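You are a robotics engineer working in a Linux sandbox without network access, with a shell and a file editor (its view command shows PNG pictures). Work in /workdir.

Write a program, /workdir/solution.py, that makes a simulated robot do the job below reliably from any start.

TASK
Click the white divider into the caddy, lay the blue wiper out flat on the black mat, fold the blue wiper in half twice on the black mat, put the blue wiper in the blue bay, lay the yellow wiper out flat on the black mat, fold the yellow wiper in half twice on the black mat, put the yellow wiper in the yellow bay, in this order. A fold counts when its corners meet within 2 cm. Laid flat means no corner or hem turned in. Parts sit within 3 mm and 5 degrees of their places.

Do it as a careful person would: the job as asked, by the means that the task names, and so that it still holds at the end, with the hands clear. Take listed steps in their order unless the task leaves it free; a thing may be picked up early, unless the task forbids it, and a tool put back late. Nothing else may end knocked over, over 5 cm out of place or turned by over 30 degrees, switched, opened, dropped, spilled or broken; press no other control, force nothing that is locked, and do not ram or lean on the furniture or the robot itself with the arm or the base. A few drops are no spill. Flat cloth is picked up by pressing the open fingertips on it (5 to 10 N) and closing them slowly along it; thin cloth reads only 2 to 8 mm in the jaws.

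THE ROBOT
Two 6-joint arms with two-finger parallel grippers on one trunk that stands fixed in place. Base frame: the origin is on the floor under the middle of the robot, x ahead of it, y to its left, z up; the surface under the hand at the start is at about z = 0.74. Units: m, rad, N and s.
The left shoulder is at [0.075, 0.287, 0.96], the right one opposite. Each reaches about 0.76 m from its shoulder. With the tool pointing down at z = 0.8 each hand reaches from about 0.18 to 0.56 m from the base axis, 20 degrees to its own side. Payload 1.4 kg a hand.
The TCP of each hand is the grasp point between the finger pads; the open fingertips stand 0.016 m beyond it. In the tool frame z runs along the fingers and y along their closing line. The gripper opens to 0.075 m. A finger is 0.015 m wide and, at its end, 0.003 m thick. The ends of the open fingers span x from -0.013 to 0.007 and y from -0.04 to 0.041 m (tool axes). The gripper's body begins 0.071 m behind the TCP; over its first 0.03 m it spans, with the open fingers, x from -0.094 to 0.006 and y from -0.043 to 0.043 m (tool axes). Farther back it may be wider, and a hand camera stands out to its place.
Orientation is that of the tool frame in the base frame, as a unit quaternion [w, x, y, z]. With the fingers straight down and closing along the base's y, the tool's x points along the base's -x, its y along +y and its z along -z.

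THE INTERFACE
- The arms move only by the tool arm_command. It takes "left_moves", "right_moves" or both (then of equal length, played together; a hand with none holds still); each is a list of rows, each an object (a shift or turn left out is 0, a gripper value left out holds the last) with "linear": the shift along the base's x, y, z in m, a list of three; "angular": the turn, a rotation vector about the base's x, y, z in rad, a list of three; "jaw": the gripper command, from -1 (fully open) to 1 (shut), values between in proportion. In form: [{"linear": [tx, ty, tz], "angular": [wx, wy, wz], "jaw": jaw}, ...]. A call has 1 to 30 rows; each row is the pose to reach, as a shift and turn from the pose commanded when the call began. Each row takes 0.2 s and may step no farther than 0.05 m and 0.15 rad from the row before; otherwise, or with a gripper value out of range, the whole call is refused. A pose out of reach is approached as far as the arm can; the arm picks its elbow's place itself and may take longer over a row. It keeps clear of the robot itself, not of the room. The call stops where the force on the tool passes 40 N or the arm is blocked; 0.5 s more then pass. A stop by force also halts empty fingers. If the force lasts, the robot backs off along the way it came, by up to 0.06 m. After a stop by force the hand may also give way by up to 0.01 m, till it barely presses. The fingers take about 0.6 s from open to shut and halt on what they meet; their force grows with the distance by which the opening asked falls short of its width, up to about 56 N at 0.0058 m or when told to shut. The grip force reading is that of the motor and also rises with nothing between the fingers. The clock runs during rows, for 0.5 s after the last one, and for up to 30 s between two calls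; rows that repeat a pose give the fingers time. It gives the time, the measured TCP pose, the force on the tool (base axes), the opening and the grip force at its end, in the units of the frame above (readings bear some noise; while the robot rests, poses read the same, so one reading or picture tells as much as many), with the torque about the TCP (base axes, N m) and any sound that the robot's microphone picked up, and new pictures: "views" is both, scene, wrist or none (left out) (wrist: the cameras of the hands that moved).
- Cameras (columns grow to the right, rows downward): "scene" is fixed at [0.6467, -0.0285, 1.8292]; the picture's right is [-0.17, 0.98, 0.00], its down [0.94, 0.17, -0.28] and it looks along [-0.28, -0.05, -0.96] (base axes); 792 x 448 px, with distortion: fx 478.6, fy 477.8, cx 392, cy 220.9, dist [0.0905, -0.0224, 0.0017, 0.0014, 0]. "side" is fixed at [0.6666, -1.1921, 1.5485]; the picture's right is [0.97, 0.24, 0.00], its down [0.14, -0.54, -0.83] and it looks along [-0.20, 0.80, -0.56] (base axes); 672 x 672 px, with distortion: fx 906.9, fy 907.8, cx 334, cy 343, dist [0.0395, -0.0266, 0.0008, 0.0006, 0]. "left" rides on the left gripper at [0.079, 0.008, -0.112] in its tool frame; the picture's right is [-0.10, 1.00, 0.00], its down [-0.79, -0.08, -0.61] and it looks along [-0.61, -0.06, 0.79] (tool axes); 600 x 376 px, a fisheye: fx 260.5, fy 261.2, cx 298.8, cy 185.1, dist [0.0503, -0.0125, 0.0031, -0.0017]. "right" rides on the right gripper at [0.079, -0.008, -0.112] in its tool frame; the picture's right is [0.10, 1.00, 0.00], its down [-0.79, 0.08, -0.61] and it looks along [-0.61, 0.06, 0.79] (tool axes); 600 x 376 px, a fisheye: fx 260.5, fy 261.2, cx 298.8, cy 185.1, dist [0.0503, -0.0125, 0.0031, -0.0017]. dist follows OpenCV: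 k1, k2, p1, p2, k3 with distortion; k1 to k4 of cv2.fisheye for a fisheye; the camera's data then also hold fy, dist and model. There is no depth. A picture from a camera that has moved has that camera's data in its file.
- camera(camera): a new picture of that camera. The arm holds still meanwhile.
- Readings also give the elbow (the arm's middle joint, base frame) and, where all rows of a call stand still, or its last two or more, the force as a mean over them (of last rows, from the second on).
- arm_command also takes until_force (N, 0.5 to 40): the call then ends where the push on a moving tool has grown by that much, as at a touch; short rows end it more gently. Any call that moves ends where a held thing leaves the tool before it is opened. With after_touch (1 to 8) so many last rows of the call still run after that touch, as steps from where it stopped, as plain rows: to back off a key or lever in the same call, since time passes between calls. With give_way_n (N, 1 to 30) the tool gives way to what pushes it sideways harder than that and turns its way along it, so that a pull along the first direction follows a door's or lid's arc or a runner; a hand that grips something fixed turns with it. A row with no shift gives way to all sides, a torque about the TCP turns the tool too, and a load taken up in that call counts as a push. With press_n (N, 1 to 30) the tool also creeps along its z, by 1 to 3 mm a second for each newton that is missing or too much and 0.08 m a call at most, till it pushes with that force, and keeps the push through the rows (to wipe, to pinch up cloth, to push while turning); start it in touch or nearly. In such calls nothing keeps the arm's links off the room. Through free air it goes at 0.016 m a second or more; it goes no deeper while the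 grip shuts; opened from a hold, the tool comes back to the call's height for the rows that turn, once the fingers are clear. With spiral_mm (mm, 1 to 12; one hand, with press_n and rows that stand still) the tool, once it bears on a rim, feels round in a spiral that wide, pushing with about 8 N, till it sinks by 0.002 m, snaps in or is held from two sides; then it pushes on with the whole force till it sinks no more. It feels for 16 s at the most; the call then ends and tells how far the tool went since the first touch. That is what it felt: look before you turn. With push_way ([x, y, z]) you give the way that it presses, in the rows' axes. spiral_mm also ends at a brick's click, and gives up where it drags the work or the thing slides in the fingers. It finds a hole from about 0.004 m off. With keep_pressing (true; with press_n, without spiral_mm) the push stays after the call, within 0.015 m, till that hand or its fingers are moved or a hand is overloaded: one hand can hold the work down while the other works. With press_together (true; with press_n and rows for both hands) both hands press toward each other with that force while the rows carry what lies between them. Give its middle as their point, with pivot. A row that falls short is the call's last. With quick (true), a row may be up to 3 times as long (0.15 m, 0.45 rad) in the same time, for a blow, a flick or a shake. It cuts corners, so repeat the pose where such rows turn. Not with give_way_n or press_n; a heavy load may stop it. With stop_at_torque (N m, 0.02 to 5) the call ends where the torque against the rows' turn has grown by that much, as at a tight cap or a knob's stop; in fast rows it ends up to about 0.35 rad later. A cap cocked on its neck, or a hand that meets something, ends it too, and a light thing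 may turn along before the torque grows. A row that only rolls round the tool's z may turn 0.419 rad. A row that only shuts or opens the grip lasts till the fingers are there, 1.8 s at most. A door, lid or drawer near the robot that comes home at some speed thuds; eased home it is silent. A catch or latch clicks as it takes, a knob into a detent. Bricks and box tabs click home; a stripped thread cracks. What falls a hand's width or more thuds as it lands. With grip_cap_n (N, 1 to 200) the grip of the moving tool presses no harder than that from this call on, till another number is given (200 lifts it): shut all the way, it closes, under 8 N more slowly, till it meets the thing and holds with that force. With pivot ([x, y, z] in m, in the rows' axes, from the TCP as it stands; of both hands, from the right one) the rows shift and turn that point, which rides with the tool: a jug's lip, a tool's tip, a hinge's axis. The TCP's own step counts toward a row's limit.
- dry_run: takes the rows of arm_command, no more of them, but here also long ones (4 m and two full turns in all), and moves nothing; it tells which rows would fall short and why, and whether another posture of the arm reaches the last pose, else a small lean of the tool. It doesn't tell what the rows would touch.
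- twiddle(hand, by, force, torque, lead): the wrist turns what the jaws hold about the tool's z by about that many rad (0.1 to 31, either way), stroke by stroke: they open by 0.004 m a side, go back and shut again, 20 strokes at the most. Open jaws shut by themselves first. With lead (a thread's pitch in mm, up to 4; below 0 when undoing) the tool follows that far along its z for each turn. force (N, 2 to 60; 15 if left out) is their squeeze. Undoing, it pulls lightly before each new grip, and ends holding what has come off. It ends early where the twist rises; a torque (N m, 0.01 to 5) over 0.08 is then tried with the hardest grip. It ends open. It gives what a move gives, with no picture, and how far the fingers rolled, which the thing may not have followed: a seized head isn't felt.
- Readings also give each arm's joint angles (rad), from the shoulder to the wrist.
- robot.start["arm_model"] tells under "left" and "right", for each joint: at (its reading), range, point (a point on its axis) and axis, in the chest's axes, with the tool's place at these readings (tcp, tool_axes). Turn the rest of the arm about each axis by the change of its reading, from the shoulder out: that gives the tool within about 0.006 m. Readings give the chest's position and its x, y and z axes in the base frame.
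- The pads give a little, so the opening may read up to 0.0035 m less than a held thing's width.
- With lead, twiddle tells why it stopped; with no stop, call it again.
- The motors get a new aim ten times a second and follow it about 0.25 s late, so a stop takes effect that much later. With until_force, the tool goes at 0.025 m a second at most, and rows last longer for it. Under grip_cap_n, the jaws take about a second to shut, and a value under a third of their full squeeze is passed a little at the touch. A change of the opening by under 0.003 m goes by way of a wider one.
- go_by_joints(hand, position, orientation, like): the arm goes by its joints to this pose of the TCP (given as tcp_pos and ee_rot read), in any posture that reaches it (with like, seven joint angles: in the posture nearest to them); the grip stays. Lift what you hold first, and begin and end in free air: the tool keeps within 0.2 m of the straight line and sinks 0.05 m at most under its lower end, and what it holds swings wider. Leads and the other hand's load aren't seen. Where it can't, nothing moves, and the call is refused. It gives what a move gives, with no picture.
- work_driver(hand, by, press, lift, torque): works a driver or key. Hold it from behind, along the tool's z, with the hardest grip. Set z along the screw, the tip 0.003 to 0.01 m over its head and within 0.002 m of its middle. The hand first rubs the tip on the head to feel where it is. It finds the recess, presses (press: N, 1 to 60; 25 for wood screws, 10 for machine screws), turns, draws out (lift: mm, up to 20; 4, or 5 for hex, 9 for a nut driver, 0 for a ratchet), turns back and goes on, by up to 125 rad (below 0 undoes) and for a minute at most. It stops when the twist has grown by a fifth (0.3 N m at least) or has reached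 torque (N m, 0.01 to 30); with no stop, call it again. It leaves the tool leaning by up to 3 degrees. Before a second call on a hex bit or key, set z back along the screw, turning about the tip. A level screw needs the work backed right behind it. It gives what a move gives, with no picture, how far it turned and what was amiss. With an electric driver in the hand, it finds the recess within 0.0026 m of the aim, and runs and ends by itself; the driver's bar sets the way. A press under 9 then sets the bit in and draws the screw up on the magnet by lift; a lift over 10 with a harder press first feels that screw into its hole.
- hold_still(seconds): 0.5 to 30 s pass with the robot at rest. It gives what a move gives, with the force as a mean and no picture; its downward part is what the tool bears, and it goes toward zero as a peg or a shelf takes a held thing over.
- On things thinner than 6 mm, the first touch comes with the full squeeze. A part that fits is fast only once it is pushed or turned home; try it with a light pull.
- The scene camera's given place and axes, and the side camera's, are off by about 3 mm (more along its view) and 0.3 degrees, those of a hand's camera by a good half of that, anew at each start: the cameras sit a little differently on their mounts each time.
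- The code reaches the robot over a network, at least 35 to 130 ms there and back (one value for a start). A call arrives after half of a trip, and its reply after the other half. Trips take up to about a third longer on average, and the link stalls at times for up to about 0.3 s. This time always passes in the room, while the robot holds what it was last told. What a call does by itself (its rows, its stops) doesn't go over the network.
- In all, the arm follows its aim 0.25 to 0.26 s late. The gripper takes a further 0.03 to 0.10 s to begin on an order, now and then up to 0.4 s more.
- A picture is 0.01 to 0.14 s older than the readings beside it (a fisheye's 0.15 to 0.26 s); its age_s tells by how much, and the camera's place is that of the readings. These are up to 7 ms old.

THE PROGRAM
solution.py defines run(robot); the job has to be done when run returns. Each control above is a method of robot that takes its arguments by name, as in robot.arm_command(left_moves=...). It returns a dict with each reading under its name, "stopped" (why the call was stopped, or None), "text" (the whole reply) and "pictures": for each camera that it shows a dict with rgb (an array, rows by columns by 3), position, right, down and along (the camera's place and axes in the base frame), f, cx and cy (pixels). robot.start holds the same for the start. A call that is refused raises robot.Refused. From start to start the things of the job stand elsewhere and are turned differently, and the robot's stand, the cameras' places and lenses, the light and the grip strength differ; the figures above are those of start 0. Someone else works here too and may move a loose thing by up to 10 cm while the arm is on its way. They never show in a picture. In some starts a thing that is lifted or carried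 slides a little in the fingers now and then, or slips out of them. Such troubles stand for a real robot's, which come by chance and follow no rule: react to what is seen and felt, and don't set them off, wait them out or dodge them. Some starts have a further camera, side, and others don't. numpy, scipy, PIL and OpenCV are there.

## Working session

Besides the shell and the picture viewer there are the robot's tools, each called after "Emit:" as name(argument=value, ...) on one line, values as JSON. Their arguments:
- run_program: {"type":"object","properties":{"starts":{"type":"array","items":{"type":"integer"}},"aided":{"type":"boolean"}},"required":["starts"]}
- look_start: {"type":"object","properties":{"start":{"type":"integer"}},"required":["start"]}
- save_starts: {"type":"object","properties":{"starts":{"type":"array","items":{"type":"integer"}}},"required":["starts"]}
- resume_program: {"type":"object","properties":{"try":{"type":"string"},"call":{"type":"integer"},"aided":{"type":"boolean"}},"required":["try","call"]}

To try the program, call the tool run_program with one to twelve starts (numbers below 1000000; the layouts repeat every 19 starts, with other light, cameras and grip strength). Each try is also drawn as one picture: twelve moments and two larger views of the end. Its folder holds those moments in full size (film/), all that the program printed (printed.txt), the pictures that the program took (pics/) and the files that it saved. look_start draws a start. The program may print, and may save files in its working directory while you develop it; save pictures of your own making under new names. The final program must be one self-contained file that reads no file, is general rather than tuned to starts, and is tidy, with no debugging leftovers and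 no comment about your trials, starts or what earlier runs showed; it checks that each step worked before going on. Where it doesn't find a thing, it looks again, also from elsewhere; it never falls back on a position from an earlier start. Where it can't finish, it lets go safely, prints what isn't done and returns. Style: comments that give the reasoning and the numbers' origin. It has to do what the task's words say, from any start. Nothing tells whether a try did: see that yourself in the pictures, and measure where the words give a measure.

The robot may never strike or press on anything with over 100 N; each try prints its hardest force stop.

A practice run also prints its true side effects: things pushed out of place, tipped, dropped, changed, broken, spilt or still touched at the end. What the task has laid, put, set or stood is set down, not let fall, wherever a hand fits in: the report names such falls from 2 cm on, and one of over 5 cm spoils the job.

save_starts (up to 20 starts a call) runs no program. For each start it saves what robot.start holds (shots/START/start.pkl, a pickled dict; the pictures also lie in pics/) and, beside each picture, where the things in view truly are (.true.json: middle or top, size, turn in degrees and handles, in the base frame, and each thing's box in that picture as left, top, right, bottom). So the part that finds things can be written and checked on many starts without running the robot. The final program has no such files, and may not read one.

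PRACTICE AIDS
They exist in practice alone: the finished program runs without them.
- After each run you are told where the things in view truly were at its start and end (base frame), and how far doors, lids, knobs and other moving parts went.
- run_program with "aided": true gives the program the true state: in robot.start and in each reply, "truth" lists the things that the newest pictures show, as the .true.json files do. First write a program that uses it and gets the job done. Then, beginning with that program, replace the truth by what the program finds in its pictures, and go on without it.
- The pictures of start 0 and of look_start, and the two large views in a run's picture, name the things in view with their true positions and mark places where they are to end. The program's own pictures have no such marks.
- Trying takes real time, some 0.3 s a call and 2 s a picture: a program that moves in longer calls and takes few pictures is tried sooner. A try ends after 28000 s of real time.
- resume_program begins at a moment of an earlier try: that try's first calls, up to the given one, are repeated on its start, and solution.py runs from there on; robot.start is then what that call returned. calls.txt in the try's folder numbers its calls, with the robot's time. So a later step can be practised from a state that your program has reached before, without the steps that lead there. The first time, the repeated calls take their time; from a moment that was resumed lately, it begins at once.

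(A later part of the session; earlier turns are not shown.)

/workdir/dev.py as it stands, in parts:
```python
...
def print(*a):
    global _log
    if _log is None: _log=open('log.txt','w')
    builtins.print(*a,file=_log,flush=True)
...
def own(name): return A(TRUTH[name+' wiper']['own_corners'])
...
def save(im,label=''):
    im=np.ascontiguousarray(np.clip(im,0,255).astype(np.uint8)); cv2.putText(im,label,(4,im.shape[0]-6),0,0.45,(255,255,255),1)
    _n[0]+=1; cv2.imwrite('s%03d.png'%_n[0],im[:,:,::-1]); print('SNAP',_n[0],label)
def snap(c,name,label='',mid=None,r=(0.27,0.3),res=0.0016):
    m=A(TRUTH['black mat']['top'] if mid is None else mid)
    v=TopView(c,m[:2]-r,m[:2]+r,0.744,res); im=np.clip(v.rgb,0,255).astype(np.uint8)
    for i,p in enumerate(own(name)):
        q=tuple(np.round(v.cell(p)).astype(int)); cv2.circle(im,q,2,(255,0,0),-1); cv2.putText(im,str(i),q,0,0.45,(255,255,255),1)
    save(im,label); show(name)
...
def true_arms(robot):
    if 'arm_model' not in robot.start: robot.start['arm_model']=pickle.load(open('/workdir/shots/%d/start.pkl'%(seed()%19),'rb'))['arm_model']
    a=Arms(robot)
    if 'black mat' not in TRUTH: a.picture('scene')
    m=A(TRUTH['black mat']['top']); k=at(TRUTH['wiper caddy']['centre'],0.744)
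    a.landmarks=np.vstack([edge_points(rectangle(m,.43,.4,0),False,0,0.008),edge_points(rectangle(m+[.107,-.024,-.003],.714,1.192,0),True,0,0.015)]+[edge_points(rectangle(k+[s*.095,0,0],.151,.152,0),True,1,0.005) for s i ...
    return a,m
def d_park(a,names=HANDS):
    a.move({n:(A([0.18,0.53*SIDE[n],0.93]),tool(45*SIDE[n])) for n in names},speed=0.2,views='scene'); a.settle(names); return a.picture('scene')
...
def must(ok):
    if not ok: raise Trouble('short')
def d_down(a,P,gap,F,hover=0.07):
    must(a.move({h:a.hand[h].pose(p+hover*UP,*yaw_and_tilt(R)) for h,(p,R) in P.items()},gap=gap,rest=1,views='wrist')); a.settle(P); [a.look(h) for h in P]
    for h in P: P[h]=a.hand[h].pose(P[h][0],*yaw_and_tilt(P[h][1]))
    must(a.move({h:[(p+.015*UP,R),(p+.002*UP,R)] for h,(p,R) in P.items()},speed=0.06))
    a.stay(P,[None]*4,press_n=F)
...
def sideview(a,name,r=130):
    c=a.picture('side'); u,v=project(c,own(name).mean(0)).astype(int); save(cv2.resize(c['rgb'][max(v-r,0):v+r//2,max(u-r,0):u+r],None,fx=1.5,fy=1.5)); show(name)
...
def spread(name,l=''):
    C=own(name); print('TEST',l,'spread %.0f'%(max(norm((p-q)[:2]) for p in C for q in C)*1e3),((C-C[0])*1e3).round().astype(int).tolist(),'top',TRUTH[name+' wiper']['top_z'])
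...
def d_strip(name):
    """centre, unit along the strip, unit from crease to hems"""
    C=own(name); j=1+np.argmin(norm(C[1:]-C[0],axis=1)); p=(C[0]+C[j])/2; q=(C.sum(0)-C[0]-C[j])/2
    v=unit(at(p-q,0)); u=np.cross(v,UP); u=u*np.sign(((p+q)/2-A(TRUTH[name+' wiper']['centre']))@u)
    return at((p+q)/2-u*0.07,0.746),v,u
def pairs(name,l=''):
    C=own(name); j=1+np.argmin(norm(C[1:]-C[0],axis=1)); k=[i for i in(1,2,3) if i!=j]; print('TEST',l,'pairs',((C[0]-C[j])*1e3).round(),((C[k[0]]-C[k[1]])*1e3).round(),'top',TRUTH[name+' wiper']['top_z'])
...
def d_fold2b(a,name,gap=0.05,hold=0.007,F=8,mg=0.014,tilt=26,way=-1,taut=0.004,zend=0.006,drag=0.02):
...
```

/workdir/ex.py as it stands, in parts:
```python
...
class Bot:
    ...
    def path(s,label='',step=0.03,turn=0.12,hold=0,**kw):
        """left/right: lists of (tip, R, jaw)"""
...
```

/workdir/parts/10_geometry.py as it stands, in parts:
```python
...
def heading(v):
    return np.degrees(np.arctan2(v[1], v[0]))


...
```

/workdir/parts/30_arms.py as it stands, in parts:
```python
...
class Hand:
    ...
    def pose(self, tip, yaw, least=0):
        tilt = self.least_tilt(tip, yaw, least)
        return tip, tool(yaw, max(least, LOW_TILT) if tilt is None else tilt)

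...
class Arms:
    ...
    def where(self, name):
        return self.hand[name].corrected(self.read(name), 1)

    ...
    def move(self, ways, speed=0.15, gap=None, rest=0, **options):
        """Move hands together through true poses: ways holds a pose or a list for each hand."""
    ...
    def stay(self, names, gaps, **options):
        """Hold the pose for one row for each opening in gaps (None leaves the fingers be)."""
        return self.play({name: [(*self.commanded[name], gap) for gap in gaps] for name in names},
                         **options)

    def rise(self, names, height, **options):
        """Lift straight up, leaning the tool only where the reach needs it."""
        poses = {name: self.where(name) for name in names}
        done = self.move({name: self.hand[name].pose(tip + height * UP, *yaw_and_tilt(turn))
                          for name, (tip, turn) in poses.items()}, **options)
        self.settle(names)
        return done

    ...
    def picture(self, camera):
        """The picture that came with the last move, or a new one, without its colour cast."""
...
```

Emit:
resume_program(try="023_start2", call=68, aided=true)

```text
start 2: the program ran to its end; ended at 219 s after 13 calls; force stops 0; side effects: none; picture: runs/024_start2/film.png
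truly, at the start (base frame, m): white divider middle [0.424, -0.333, 0.771], turned 2.0 degrees; blue wiper middle [0.321, 0.248, 0.762], its own corners [[0.276, 0.338, 0.741], [0.282, 0.236, 0.741], [0.331, 0.142, 0.741], [0.39, 0.315, 0.743]], 30% lying open; black mat top [0.47, -0.09, 0.743], turned -90.0 degrees; blue bay top [0.356, -0.46, 0.744], turned -90.0 degrees; yellow wiper middle [0.576, 0.195, 0.758], its own corners [[0.566, 0.26, 0.741], [0.625, 0.181, 0.741], [0.621, 0.081, 0.744], [0.458, 0.233, 0.741]], 33% lying open; yellow bay top [0.544, -0.46, 0.744], turned -90.0 degrees; wiper caddy middle [0.45, -0.46, 0.758], turned -90.0 degrees
truly, at the end (base frame, m): white divider middle [0.424, -0.333, 0.771], turned 2.0 degrees; blue wiper middle [0.462, -0.031, 0.761], its own corners [[0.548, -0.054, 0.744], [0.468, -0.008, 0.744], [0.465, -0.004, 0.744], [0.54, -0.063, 0.745]], 20% lying open; black mat top [0.47, -0.09, 0.743], turned -90.0 degrees; blue bay top [0.356, -0.46, 0.744], turned -90.0 degrees; yellow wiper middle [0.576, 0.195, 0.758], its own corners [[0.566, 0.26, 0.741], [0.625, 0.181, 0.741], [0.621, 0.081, 0.744], [0.458, 0.233, 0.741]], 33% lying open; yellow bay top [0.544, -0.46, 0.744], turned -90.0 degrees; wiper caddy middle [0.45, -0.46, 0.758], turned -90.0 degrees; folded blue t-shirt middle [0.452, 0.801, 0.769], turned -89.0 degrees; folded blue t-shirt middle [0.46, 0.792, 0.749], turned -91.0 degrees
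```

```bash
/workdir/lg 024 300 'TEST|>>|Error|Trouble'
```

```text
13:41:27
TEST 20 0.0195 0.02 1.1 1.5 [0.744 0.744 0.749 0.745] [ -6.   8.  16. -14.]
TEST shut 0.0039 0.0037 3.4 0.0 [0.744 0.744 0.748 0.745] [ -6.   8.  18. -15.]
TEST up 0.0037 0.0039 3.1 0.0 [0.744 0.744 0.748 0.745] [ -93.   83.   86. -101.]
TEST laid spread 92 [[0, 0, 0], [-77, 44, 0], [-78, 48, 0], [-8, -10, 1]] top 0.784
TEST free spread 97 [[0, 0, 0], [-80, 46, 0], [-83, 50, 0], [-8, -9, 1]] top 0.785
81 218.8 s camera
```

View /workdir/tmp/a.png

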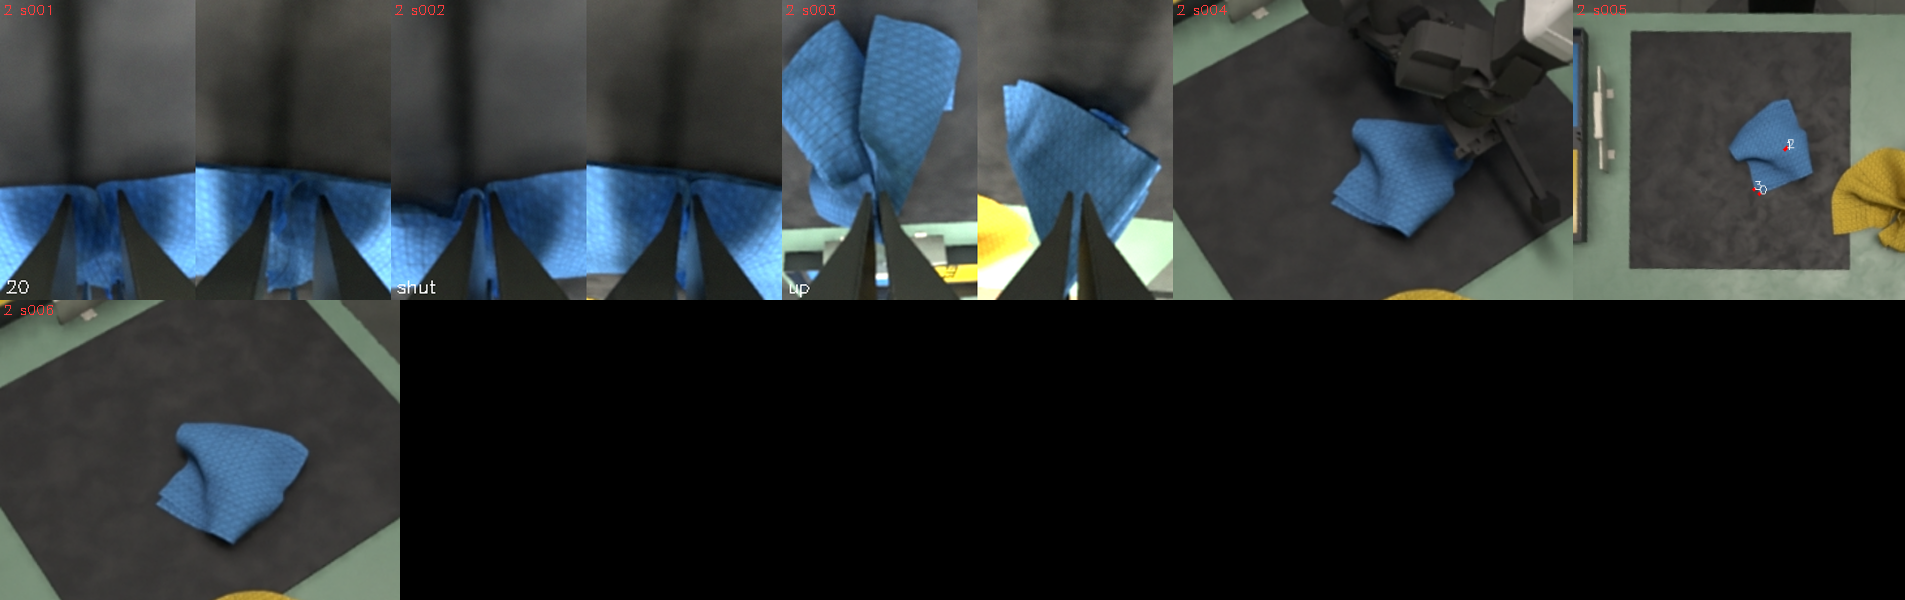

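```bash
cd /workdir; grep -h "d_fold2b/stay" runs/023*/log.txt runs/024*/log.txt | cut -c1-200; cat > solution.py <<'E'
import sys; sys.path.insert(0,'/workdir')
from dev import *
@guard
def run(robot):
    a,m=true_arms(robot); name='blue'
    c=a.picture('scene')
    for gap,F,mg,n in [(.05,16,.014,2),(.05,4,.014,2),(.05,8,.014,2),(.05,8,.014,8),(.065,8,.014,2),(.05,8,.024,2),(.05,16,.024,2),(.04,16,.014,2),(.04,8,.014,2),(.065,16,.018,2),(.05,25,.018,2),(.05,8,.014,2)]:
        c,v,u=d_strip(name); u=u*np.sign(u[1]); v=v*np.sign(v[0]); C=own(name)
        P={h:a.hand[h].pose(c+SIDE[h]*u*(0.07-mg),heading(-SIDE[h]*u),26) for h in HANDS}
        d_down(a,P,gap,F); t=robot.t; a.stay(HANDS,list(np.linspace(gap,0.004,n+1)[1:])+[0.004],press_n=F,views='wrist')
        save(np.hstack([a.picture(h)['rgb'][100:235,235:365]*1.5 for h in HANDS])); print('TEST',gap,F,mg,n,'%.1fs'%(robot.t-t),a.gap('left'),a.gap('right'),a.reply['left_grasp_force'],a.reply['right_grasp_force'],((own(name)-C)@v*1e3).round())
        a.stay(HANDS,[gap*.6,gap+0.01,gap+0.01],press_n=F); a.rise(HANDS,0.07,views='wrist'); pairs(name,'   ')
    snap(d_park(a),name)
E
```

```text
#10 d_fold2b/stay t199(+2.0) | l [0.4455, 0.0057, 0.7575] F[-1.59, 3.75, 10.02] gap 22.6 g0 | r [0.4359, -0.1368, 0.7582] F[-1.02, -1.76, 9.81] gap 19.4 g2
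#11 d_fold2b/stay t200(+1.1) | l [0.4506, 0.0048, 0.7585] F[-1.8, 1.0, 0.4] gap 7.3 g0 | r [0.4399, -0.1339, 0.7594] F[-0.6, -1.3, 2.3] gap 7.5 g2
#4 d_fold2b/stay t199(+2.3) | l [0.4349, -0.0101, 0.7591] F[0.91, 0.7, 9.75] gap 19.5 g1 | r [0.4345, -0.1364, 0.7582] F[-1.27, -1.81, 9.62] gap 20.0 g2
#5 d_fold2b/stay t201(+1.7) | l [0.4362, -0.0111, 0.759] F[-1.61, 1.77, 8.16] gap 3.9 g3 | r [0.436, -0.1359, 0.758] F[-2.18, -1.37, 10.3] gap 3.7 g0
```

Emit:
resume_program(try="023_start2", call=68, aided=true)

```text
start 2: the program ran to its end; ended at 340 s after 73 calls; force stops 0; side effects: none; picture: runs/025_start2/film.png
truly, at the start (base frame, m): white divider middle [0.424, -0.333, 0.771], turned 2.0 degrees; blue wiper middle [0.321, 0.248, 0.762], its own corners [[0.276, 0.338, 0.741], [0.282, 0.236, 0.741], [0.331, 0.142, 0.741], [0.39, 0.315, 0.743]], 30% lying open; black mat top [0.47, -0.09, 0.743], turned -90.0 degrees; blue bay top [0.356, -0.46, 0.744], turned -90.0 degrees; yellow wiper middle [0.576, 0.195, 0.758], its own corners [[0.566, 0.26, 0.741], [0.625, 0.181, 0.741], [0.621, 0.081, 0.744], [0.458, 0.233, 0.741]], 33% lying open; yellow bay top [0.544, -0.46, 0.744], turned -90.0 degrees; wiper caddy middle [0.45, -0.46, 0.758], turned -90.0 degrees
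truly, at the end (base frame, m): white divider middle [0.424, -0.333, 0.771], turned 2.0 degrees; blue wiper middle [0.484, -0.072, 0.747], its own corners [[0.591, -0.178, 0.744], [0.339, -0.094, 0.744], [0.34, -0.096, 0.751], [0.574, -0.178, 0.744]], 47% lying open; black mat top [0.47, -0.09, 0.743], turned -90.0 degrees; blue bay top [0.356, -0.46, 0.744], turned -90.0 degrees; yellow wiper middle [0.576, 0.195, 0.758], its own corners [[0.566, 0.26, 0.741], [0.625, 0.181, 0.741], [0.621, 0.081, 0.744], [0.458, 0.233, 0.741]], 33% lying open; yellow bay top [0.544, -0.46, 0.744], turned -90.0 degrees; wiper caddy middle [0.45, -0.46, 0.758], turned -90.0 degrees; folded blue t-shirt middle [0.452, 0.801, 0.769], turned -89.0 degrees; folded blue t-shirt middle [0.46, 0.792, 0.749], turned -91.0 degrees
```

```bash
/workdir/lg 025 160 'TEST|Error|Trouble'
```

```text
13:45:46
TEST 0.05 16 0.014 2 2.2s 0.004 0.004 3.0 2.9 [-15.  21.  35. -15.]
TEST     pairs [ 3.  1. -1.] [-9.  8. -9.] top 0.76
TEST 0.05 4 0.014 2 2.2s 0.0041 0.0083 1.6 28.4 [-13.  16.  19. -19.]
TEST     pairs [ 8.  3. -1.] [-9.  8. -8.] top 0.762
TEST 0.05 8 0.014 2 2.2s 0.0051 0.0074 0.5 27.7 [-18.  12.   9. -21.]
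TEST     pairs [ 9.  3. -1.] [-4.  6. -7.] top 0.763
TEST 0.05 8 0.014 8 4.0s 0.0041 0.0068 0.1 29.9 [-15.   6.   3. -29.]
TEST     pairs [17.  3.  0.] [-1.  3. -8.] top 0.762
TEST 0.065 8 0.014 2 2.4s 0.0043 0.0052 10.1 6.3 [-24.  24.  25. -17.]
TEST     pairs [12.  1. -1.] [-1.  2. -7.] top 0.766
TEST 0.05 8 0.024 2 2.1s 0.0051 0.0112 5.5 23.8 [-7. 11. 12. -4.]
TEST     pairs [10.  2. -2.] [-2.  3. -6.] top 0.765
TEST 0.05 16 0.024 2 2.9s 0.0053 0.0101 3.7 36.1 [-14.  15.  18. -10.]
TEST     pairs [ 6.  0. -2.] [-4.  3. -9.] top 0.771
TEST 0.04 16 0.014 2 1.8s 0.0047 0.004 6.1 5.1 [ 1. 22. 20. -3.]
TEST     pairs [10.  2. -2.] [-1.  3. -7.] top 0.766
TEST 0.04 8 0.014 2 2.5s 0.0055 0.0063 9.5 13.9 [-3. 15. 16. -3.]
TEST     pairs [ 9.  1. -2.] [-3.  2. -7.] top 0.762
TEST 0.065 16 0.018 2 2.2s 0.0049 0.0057 8.0 9.9 [-21.  23.  22. -20.]
TEST     pairs [ 2. -1. -2.] [-2.  3. -7.] top 0.76
TEST 0.05 25 0.018 2 2.6s 0.0084 0.0049 28.9 10.1 [-18.  12.  12. -32.]
TEST     pairs [ 8.  0. -2.] [-2.  2. -7.] top 0.759
TEST 0.05 8 0.014 2 2.6s 0.0035 0.0118 1.1 4.8 [-15.  16.  15. -24.]
TEST     pairs [17.  0.  0.] [-1.  2. -7.] top 0.762
141 339.8 s arm_command
```

View /workdir/tmp/a.png

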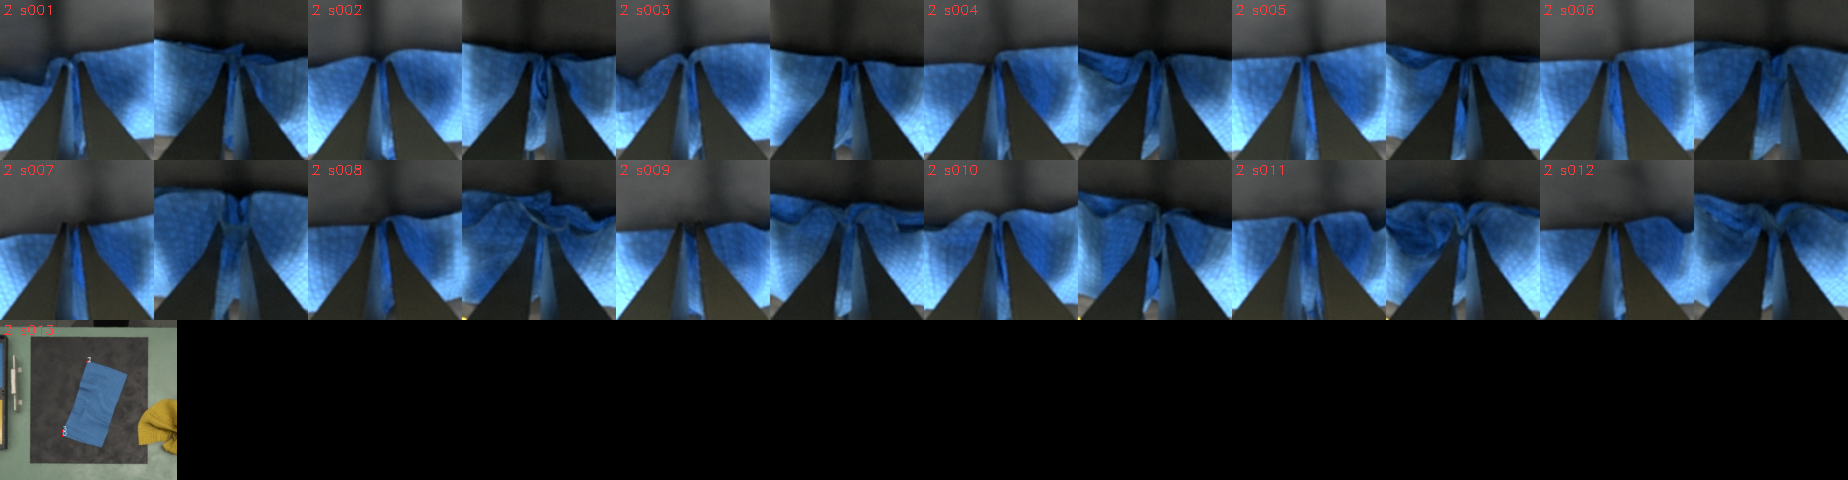

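```bash
cd /workdir; cat > solution.py <<'E'
import sys; sys.path.insert(0,'/workdir')
from dev import *
@guard
def run(robot):
    a,m=true_arms(robot); name='blue'
    c=a.picture('scene')
    E,w=d_fold2b(a,name,hold=0.004,gap=0.066,F=12,mg=0.017); print('TEST call',robot.n)
    a.stay(HANDS,[0.06]); a.rise(HANDS,0.07,speed=0.08); snap(d_park(a),name); sideview(a,name); spread(name,'free')
E
```

```text
(no output)
```

Emit:
resume_program(try="023_start2", call=68, aided=true)

```text
start 2: the program ran to its end; ended at 218 s after 13 calls; force stops 0; side effects: none; picture: runs/026_start2/film.png
truly, at the start (base frame, m): white divider middle [0.424, -0.333, 0.771], turned 2.0 degrees; blue wiper middle [0.321, 0.248, 0.762], its own corners [[0.276, 0.338, 0.741], [0.282, 0.236, 0.741], [0.331, 0.142, 0.741], [0.39, 0.315, 0.743]], 30% lying open; black mat top [0.47, -0.09, 0.743], turned -90.0 degrees; blue bay top [0.356, -0.46, 0.744], turned -90.0 degrees; yellow wiper middle [0.576, 0.195, 0.758], its own corners [[0.566, 0.26, 0.741], [0.625, 0.181, 0.741], [0.621, 0.081, 0.744], [0.458, 0.233, 0.741]], 33% lying open; yellow bay top [0.544, -0.46, 0.744], turned -90.0 degrees; wiper caddy middle [0.45, -0.46, 0.758], turned -90.0 degrees
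truly, at the end (base frame, m): white divider middle [0.424, -0.333, 0.771], turned 2.0 degrees; blue wiper middle [0.446, -0.072, 0.748], its own corners [[0.544, -0.119, 0.744], [0.509, -0.127, 0.746], [0.502, -0.135, 0.744], [0.532, -0.13, 0.744]], 29% lying open; black mat top [0.47, -0.09, 0.743], turned -90.0 degrees; blue bay top [0.356, -0.46, 0.744], turned -90.0 degrees; yellow wiper middle [0.576, 0.195, 0.758], its own corners [[0.566, 0.26, 0.741], [0.625, 0.181, 0.741], [0.621, 0.081, 0.744], [0.458, 0.233, 0.741]], 33% lying open; yellow bay top [0.544, -0.46, 0.744], turned -90.0 degrees; wiper caddy middle [0.45, -0.46, 0.758], turned -90.0 degrees; folded blue t-shirt middle [0.452, 0.801, 0.769], turned -89.0 degrees; folded blue t-shirt middle [0.46, 0.792, 0.749], turned -91.0 degrees
```

```bash
/workdir/lg 026 300 'TEST|>>|Error|Trouble'
```

```text
13:46:58
TEST 20 0.0195 0.0199 1.5 1.8 [0.744 0.744 0.751 0.746] [-22.  24.  23. -23.]
TEST shut 0.0061 0.0098 16.7 41.1 [0.744 0.744 0.75  0.746] [-24.  25.  26. -29.]
TEST up 0.006 0.0097 16.4 35.0 [0.744 0.761 0.763 0.761] [-133.  141.  128. -136.]
TEST laid spread 44 [[0, 0, 0], [-34, -9, 1], [-41, -17, 0], [-12, -11, 0]] top 0.776
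TEST call 9
TEST free spread 45 [[0, 0, 0], [-35, -8, 2], [-42, -16, 0], [-12, -11, 0]] top 0.771
81 217.9 s camera
```

View /workdir/tmp/a.png

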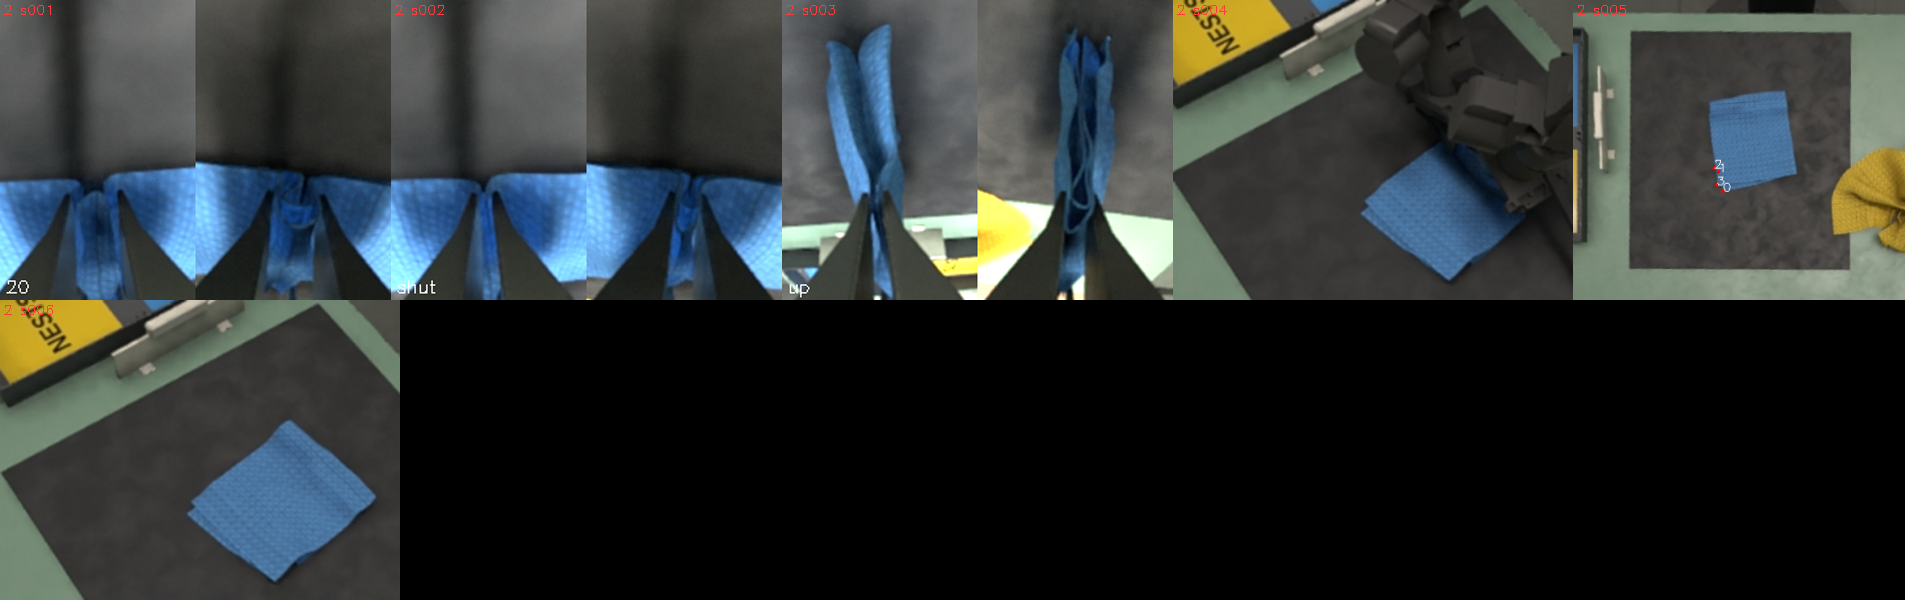

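```bash
cd /workdir; cat >> dev.py <<'E'
def d_lay2(a,E,way,L,roll=0,drag=0.02,zend=0.006,clear=0.03,zdrag=0.014):
    ax=np.cross(UP,way)
    def seq(*ws): return {h:[(p-way*s+UP*z,Rotation.from_rotvec(ax*np.radians(r))*R) for s,z,r in ws] for h,(p,R) in E.items()}
    must(a.move(seq((L+drag,L+clear,0)),speed=0.1,rest=4,views='wrist')); print('TEST hang',own('blue')[:,2])
    must(a.move(seq((L+drag-0.02,L-0.01,roll*0.2),(drag,zdrag,roll),(0,zend,roll)),speed=0.07,views='wrist'))
E
cat > solution.py <<'E'
import sys; sys.path.insert(0,'/workdir')
from dev import *
@guard
def run(robot):
    a,m=true_arms(robot); name='blue'
    c=a.picture('scene')
    E,w=d_fold2b(a,name,hold=0.004,gap=0.056,F=14,mg=0.016,tilt=22); L=0.12
    E={h:(p-0.006*UP,R) for h,(p,R) in E.items()}
    for kw in (dict(roll=45),dict(roll=45,drag=0.0),dict(roll=45,drag=0.05),dict(roll=0,zend=0.02,zdrag=0.025),dict(roll=25),dict(roll=45)):
        d_lay2(a,E,w,L,**kw); spread(name,str(kw)); save(a.picture('right')['rgb'][60:260,60:400]*1.3)
    a.move({h:(a.where(h)[0]+0.01*UP,a.where(h)[1]) for h in HANDS},gap=0.025,rest=2)
    a.move({h:(a.where(h)[0]+0.04*(UP+w),a.where(h)[1]) for h in HANDS},speed=0.06); snap(d_park(a),name); spread(name,'free')
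E
```

```text
(no output)
```

Emit:
resume_program(try="023_start2", call=68, aided=true)

```text
start 2: the program ran to its end; ended at 213 s after 10 calls; force stops 0; side effects: wiper blue is still touched; picture: runs/027_start2/film.png
truly, at the start (base frame, m): white divider middle [0.424, -0.333, 0.771], turned 2.0 degrees; blue wiper middle [0.321, 0.248, 0.762], its own corners [[0.276, 0.338, 0.741], [0.282, 0.236, 0.741], [0.331, 0.142, 0.741], [0.39, 0.315, 0.743]], 30% lying open; black mat top [0.47, -0.09, 0.743], turned -90.0 degrees; blue bay top [0.356, -0.46, 0.744], turned -90.0 degrees; yellow wiper middle [0.576, 0.195, 0.758], its own corners [[0.566, 0.26, 0.741], [0.625, 0.181, 0.741], [0.621, 0.081, 0.744], [0.458, 0.233, 0.741]], 33% lying open; yellow bay top [0.544, -0.46, 0.744], turned -90.0 degrees; wiper caddy middle [0.45, -0.46, 0.758], turned -90.0 degrees
truly, at the end (base frame, m): white divider middle [0.424, -0.333, 0.771], turned 2.0 degrees; blue wiper middle [0.515, -0.075, 0.816], its own corners [[0.496, -0.135, 0.744], [0.522, -0.122, 0.754], [0.516, -0.135, 0.764], [0.53, -0.147, 0.745]], 9% lying open; black mat top [0.47, -0.09, 0.743], turned -90.0 degrees; blue bay top [0.356, -0.46, 0.744], turned -90.0 degrees; yellow wiper middle [0.576, 0.195, 0.758], its own corners [[0.566, 0.26, 0.741], [0.625, 0.181, 0.741], [0.621, 0.081, 0.744], [0.458, 0.233, 0.741]], 33% lying open; yellow bay top [0.544, -0.46, 0.744], turned -90.0 degrees; wiper caddy middle [0.45, -0.46, 0.758], turned -90.0 degrees
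EXC
```

```bash
/workdir/lg 027 240 'TEST|>>|Error|Trouble'
```

```text
13:49:08
TEST 20 0.0195 0.0195 0.1 4.9 [0.744 0.744 0.752 0.746] [-16.  20.  21. -17.]
TEST shut 0.0046 0.0092 8.4 35.6 [0.744 0.744 0.751 0.745] [-15.  22.  24. -20.]
TEST up 0.0047 0.0062 8.9 19.7 [0.744 0.764 0.768 0.762] [-115.  147.  136. -114.]
TEST laid spread 46 [[0, 0, 0], [22, 17, 5], [15, 9, 2], [45, -9, -1]] top 0.777
      >> left hand out of reach, approached as far as the arm can: row 9 (row 9: the arm can't take that pose from this posture; short by 0.009 m and 0.0 rad)
    must(a.move(seq((L+drag,L+clear,0)),speed=0.1,rest=4,views='wrist')); print('TEST hang',own('blue')[:,2])
    if not ok: raise Trouble('short')
dev.Trouble: short
78 212.5 s arm_command
```

View /workdir/tmp/a.png

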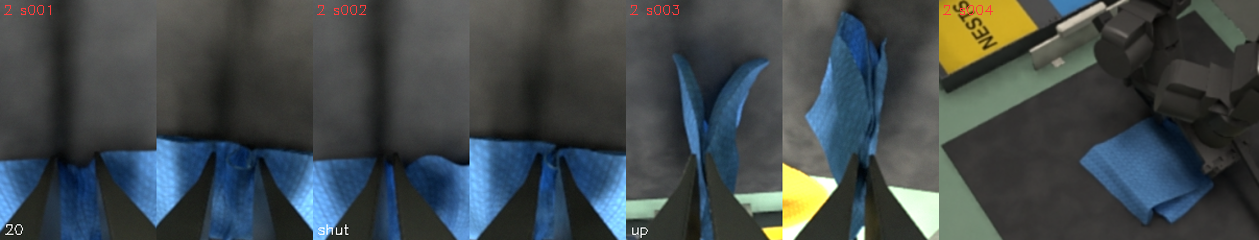

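```bash
cd /workdir; ls; wc -l parts/*.py dev.py solution.py; cat lg; cat parts/10_geometry.py
```

```text
__pycache__
dev.py
ex.py
lg
lib0.py
parts
pics
runs
shots
show.py
sn.py
solution.py
start0
t_col.py
t_err.py
t_loc.py
tmp
vis.py
  111 parts/10_geometry.py
   92 parts/20_landmarks.py
  247 parts/30_arms.py
  168 dev.py
   12 solution.py
  630 total
#!/bin/bash
# lg run [height] : sheet + short log
cd /workdir; date +%T; python3 sn.py 1950 ${2:-260} "runs/$1*/s*.png"; cat runs/$1*/log.txt | grep -E "${3:-TRUTH|>>|Trouble|Error|TEST|line }" | cut -c1-170 | head -${4:-40}; for d in runs/$1*; do tail -1 $d/calls.txt; done
import itertools

import cv2
import numpy as np
from scipy.spatial.transform import Rotation

# ----------------------------------------------------------------------------------------------
# Geometry and cameras. Lengths are in m; headings and tilts are in degrees.
# ----------------------------------------------------------------------------------------------

TABLE_Z = 0.74  # from the robot's description
UP = np.array([0.0, 0.0, 1.0])
norm = np.linalg.norm


class Trouble(Exception):
    """A step could not be done."""


def wrap(angle, period=360):
    return (angle + period / 2) % period - period / 2


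def heading(v):
    return np.degrees(np.arctan2(v[1], v[0]))


def toward(angle):
    return np.array([np.cos(np.radians(angle)), np.sin(np.radians(angle)), 0.0])


def unit(v):
    return np.asarray(v, float) / (norm(v) + 1e-12)


def at(point, z):
    return np.array([point[0], point[1], z])


def mix(a, b, share):
    return a + (b - a) * share


def rectangle(middle, length, width, angle):
    """Corners, anticlockwise, of a level rectangle whose length lies along the heading."""
    u, v = toward(angle) * length / 2, toward(angle + 90) * width / 2
    return middle + np.array([-u - v, u - v, u + v, v - u])


def depth_inside(polygon, points):
    """How far each point lies inside a convex anticlockwise polygon (below 0: outside)."""
    a = np.asarray(polygon)[:, :2]
    along = np.roll(a, -1, axis=0) - a
    inward = np.column_stack([-along[:, 1], along[:, 0]]) / norm(along, axis=1)[:, None]
    return (np.asarray(points)[..., :2] @ inward.T - (a * inward).sum(1)).min(-1)


def project(cam, points):
    """Pixels of points in the base frame, by OpenCV's two lens models."""
    d = np.asarray(points, float) - cam["position"]
    x, y, z = d @ cam["right"], d @ cam["down"], d @ cam["along"]
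    k = cam.get("dist", np.zeros(5))
    if cam.get("model") == "fisheye":
        r = np.hypot(x, y) + 1e-12
        t = np.arctan2(r, z)
        t2 = t * t
        s = t * (1 + t2 * (k[0] + t2 * (k[1] + t2 * (k[2] + t2 * k[3])))) / r
        u, v = x * s, y * s
    else:
        a, b = x / z, y / z
        r2 = a * a + b * b
        s = 1 + r2 * (k[0] + r2 * (k[1] + r2 * k[4]))
        u = a * s + 2 * k[2] * a * b + k[3] * (r2 + 2 * a * a)
        v = b * s + k[2] * (r2 + 2 * b * b) + 2 * k[3] * a * b
    return np.stack([cam["f"] * u + cam["cx"], cam.get("fy", cam["f"]) * v + cam["cy"]], -1)


def sample(image, pixels):
    pixels = pixels.astype(np.float32)
    return cv2.remap(image, pixels[..., 0], pixels[..., 1], cv2.INTER_LINEAR)


def displaced(cam, error, pivot):
    """The camera turned by the rotation vector error[:3] about pivot and shifted by error[3:]."""
    turn = Rotation.from_rotvec(error[:3]).as_matrix()
    axes = {name: turn @ cam[name] for name in ("right", "down", "along")}
    return dict(cam, position=pivot + turn @ (cam["position"] - pivot) + error[3:], **axes)


class TopView:
    """A picture redrawn on a level plane: rows run along the base's x, columns along its y."""

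    def __init__(self, cam, low, high, z, pitch):
        self.low, self.z, self.pitch = np.asarray(low[:2], float), z, pitch
        x, y = np.meshgrid(np.arange(low[0], high[0], pitch), np.arange(low[1], high[1], pitch),
                           indexing="ij")
        self.points = np.stack([x, y, np.full_like(x, z)], -1)
        pixels = project(cam, self.points)
        self.rgb = sample(cam["rgb"].astype(np.float32), pixels)
        self.seen = sample(cam["clear"].astype(np.float32), pixels) > 0.99
        self.seen &= (self.points - cam["position"]) @ cam["along"] > 0

    def place(self, cells):
        """Base-frame points of OpenCV (column, row) cells."""
        xy = self.low + np.reshape(cells, (-1, 2))[:, ::-1] * self.pitch
        return np.column_stack([xy, np.full(len(xy), self.z)])

    def cell(self, points):
        return ((np.asarray(points)[..., :2] - self.low) / self.pitch)[..., ::-1]
```

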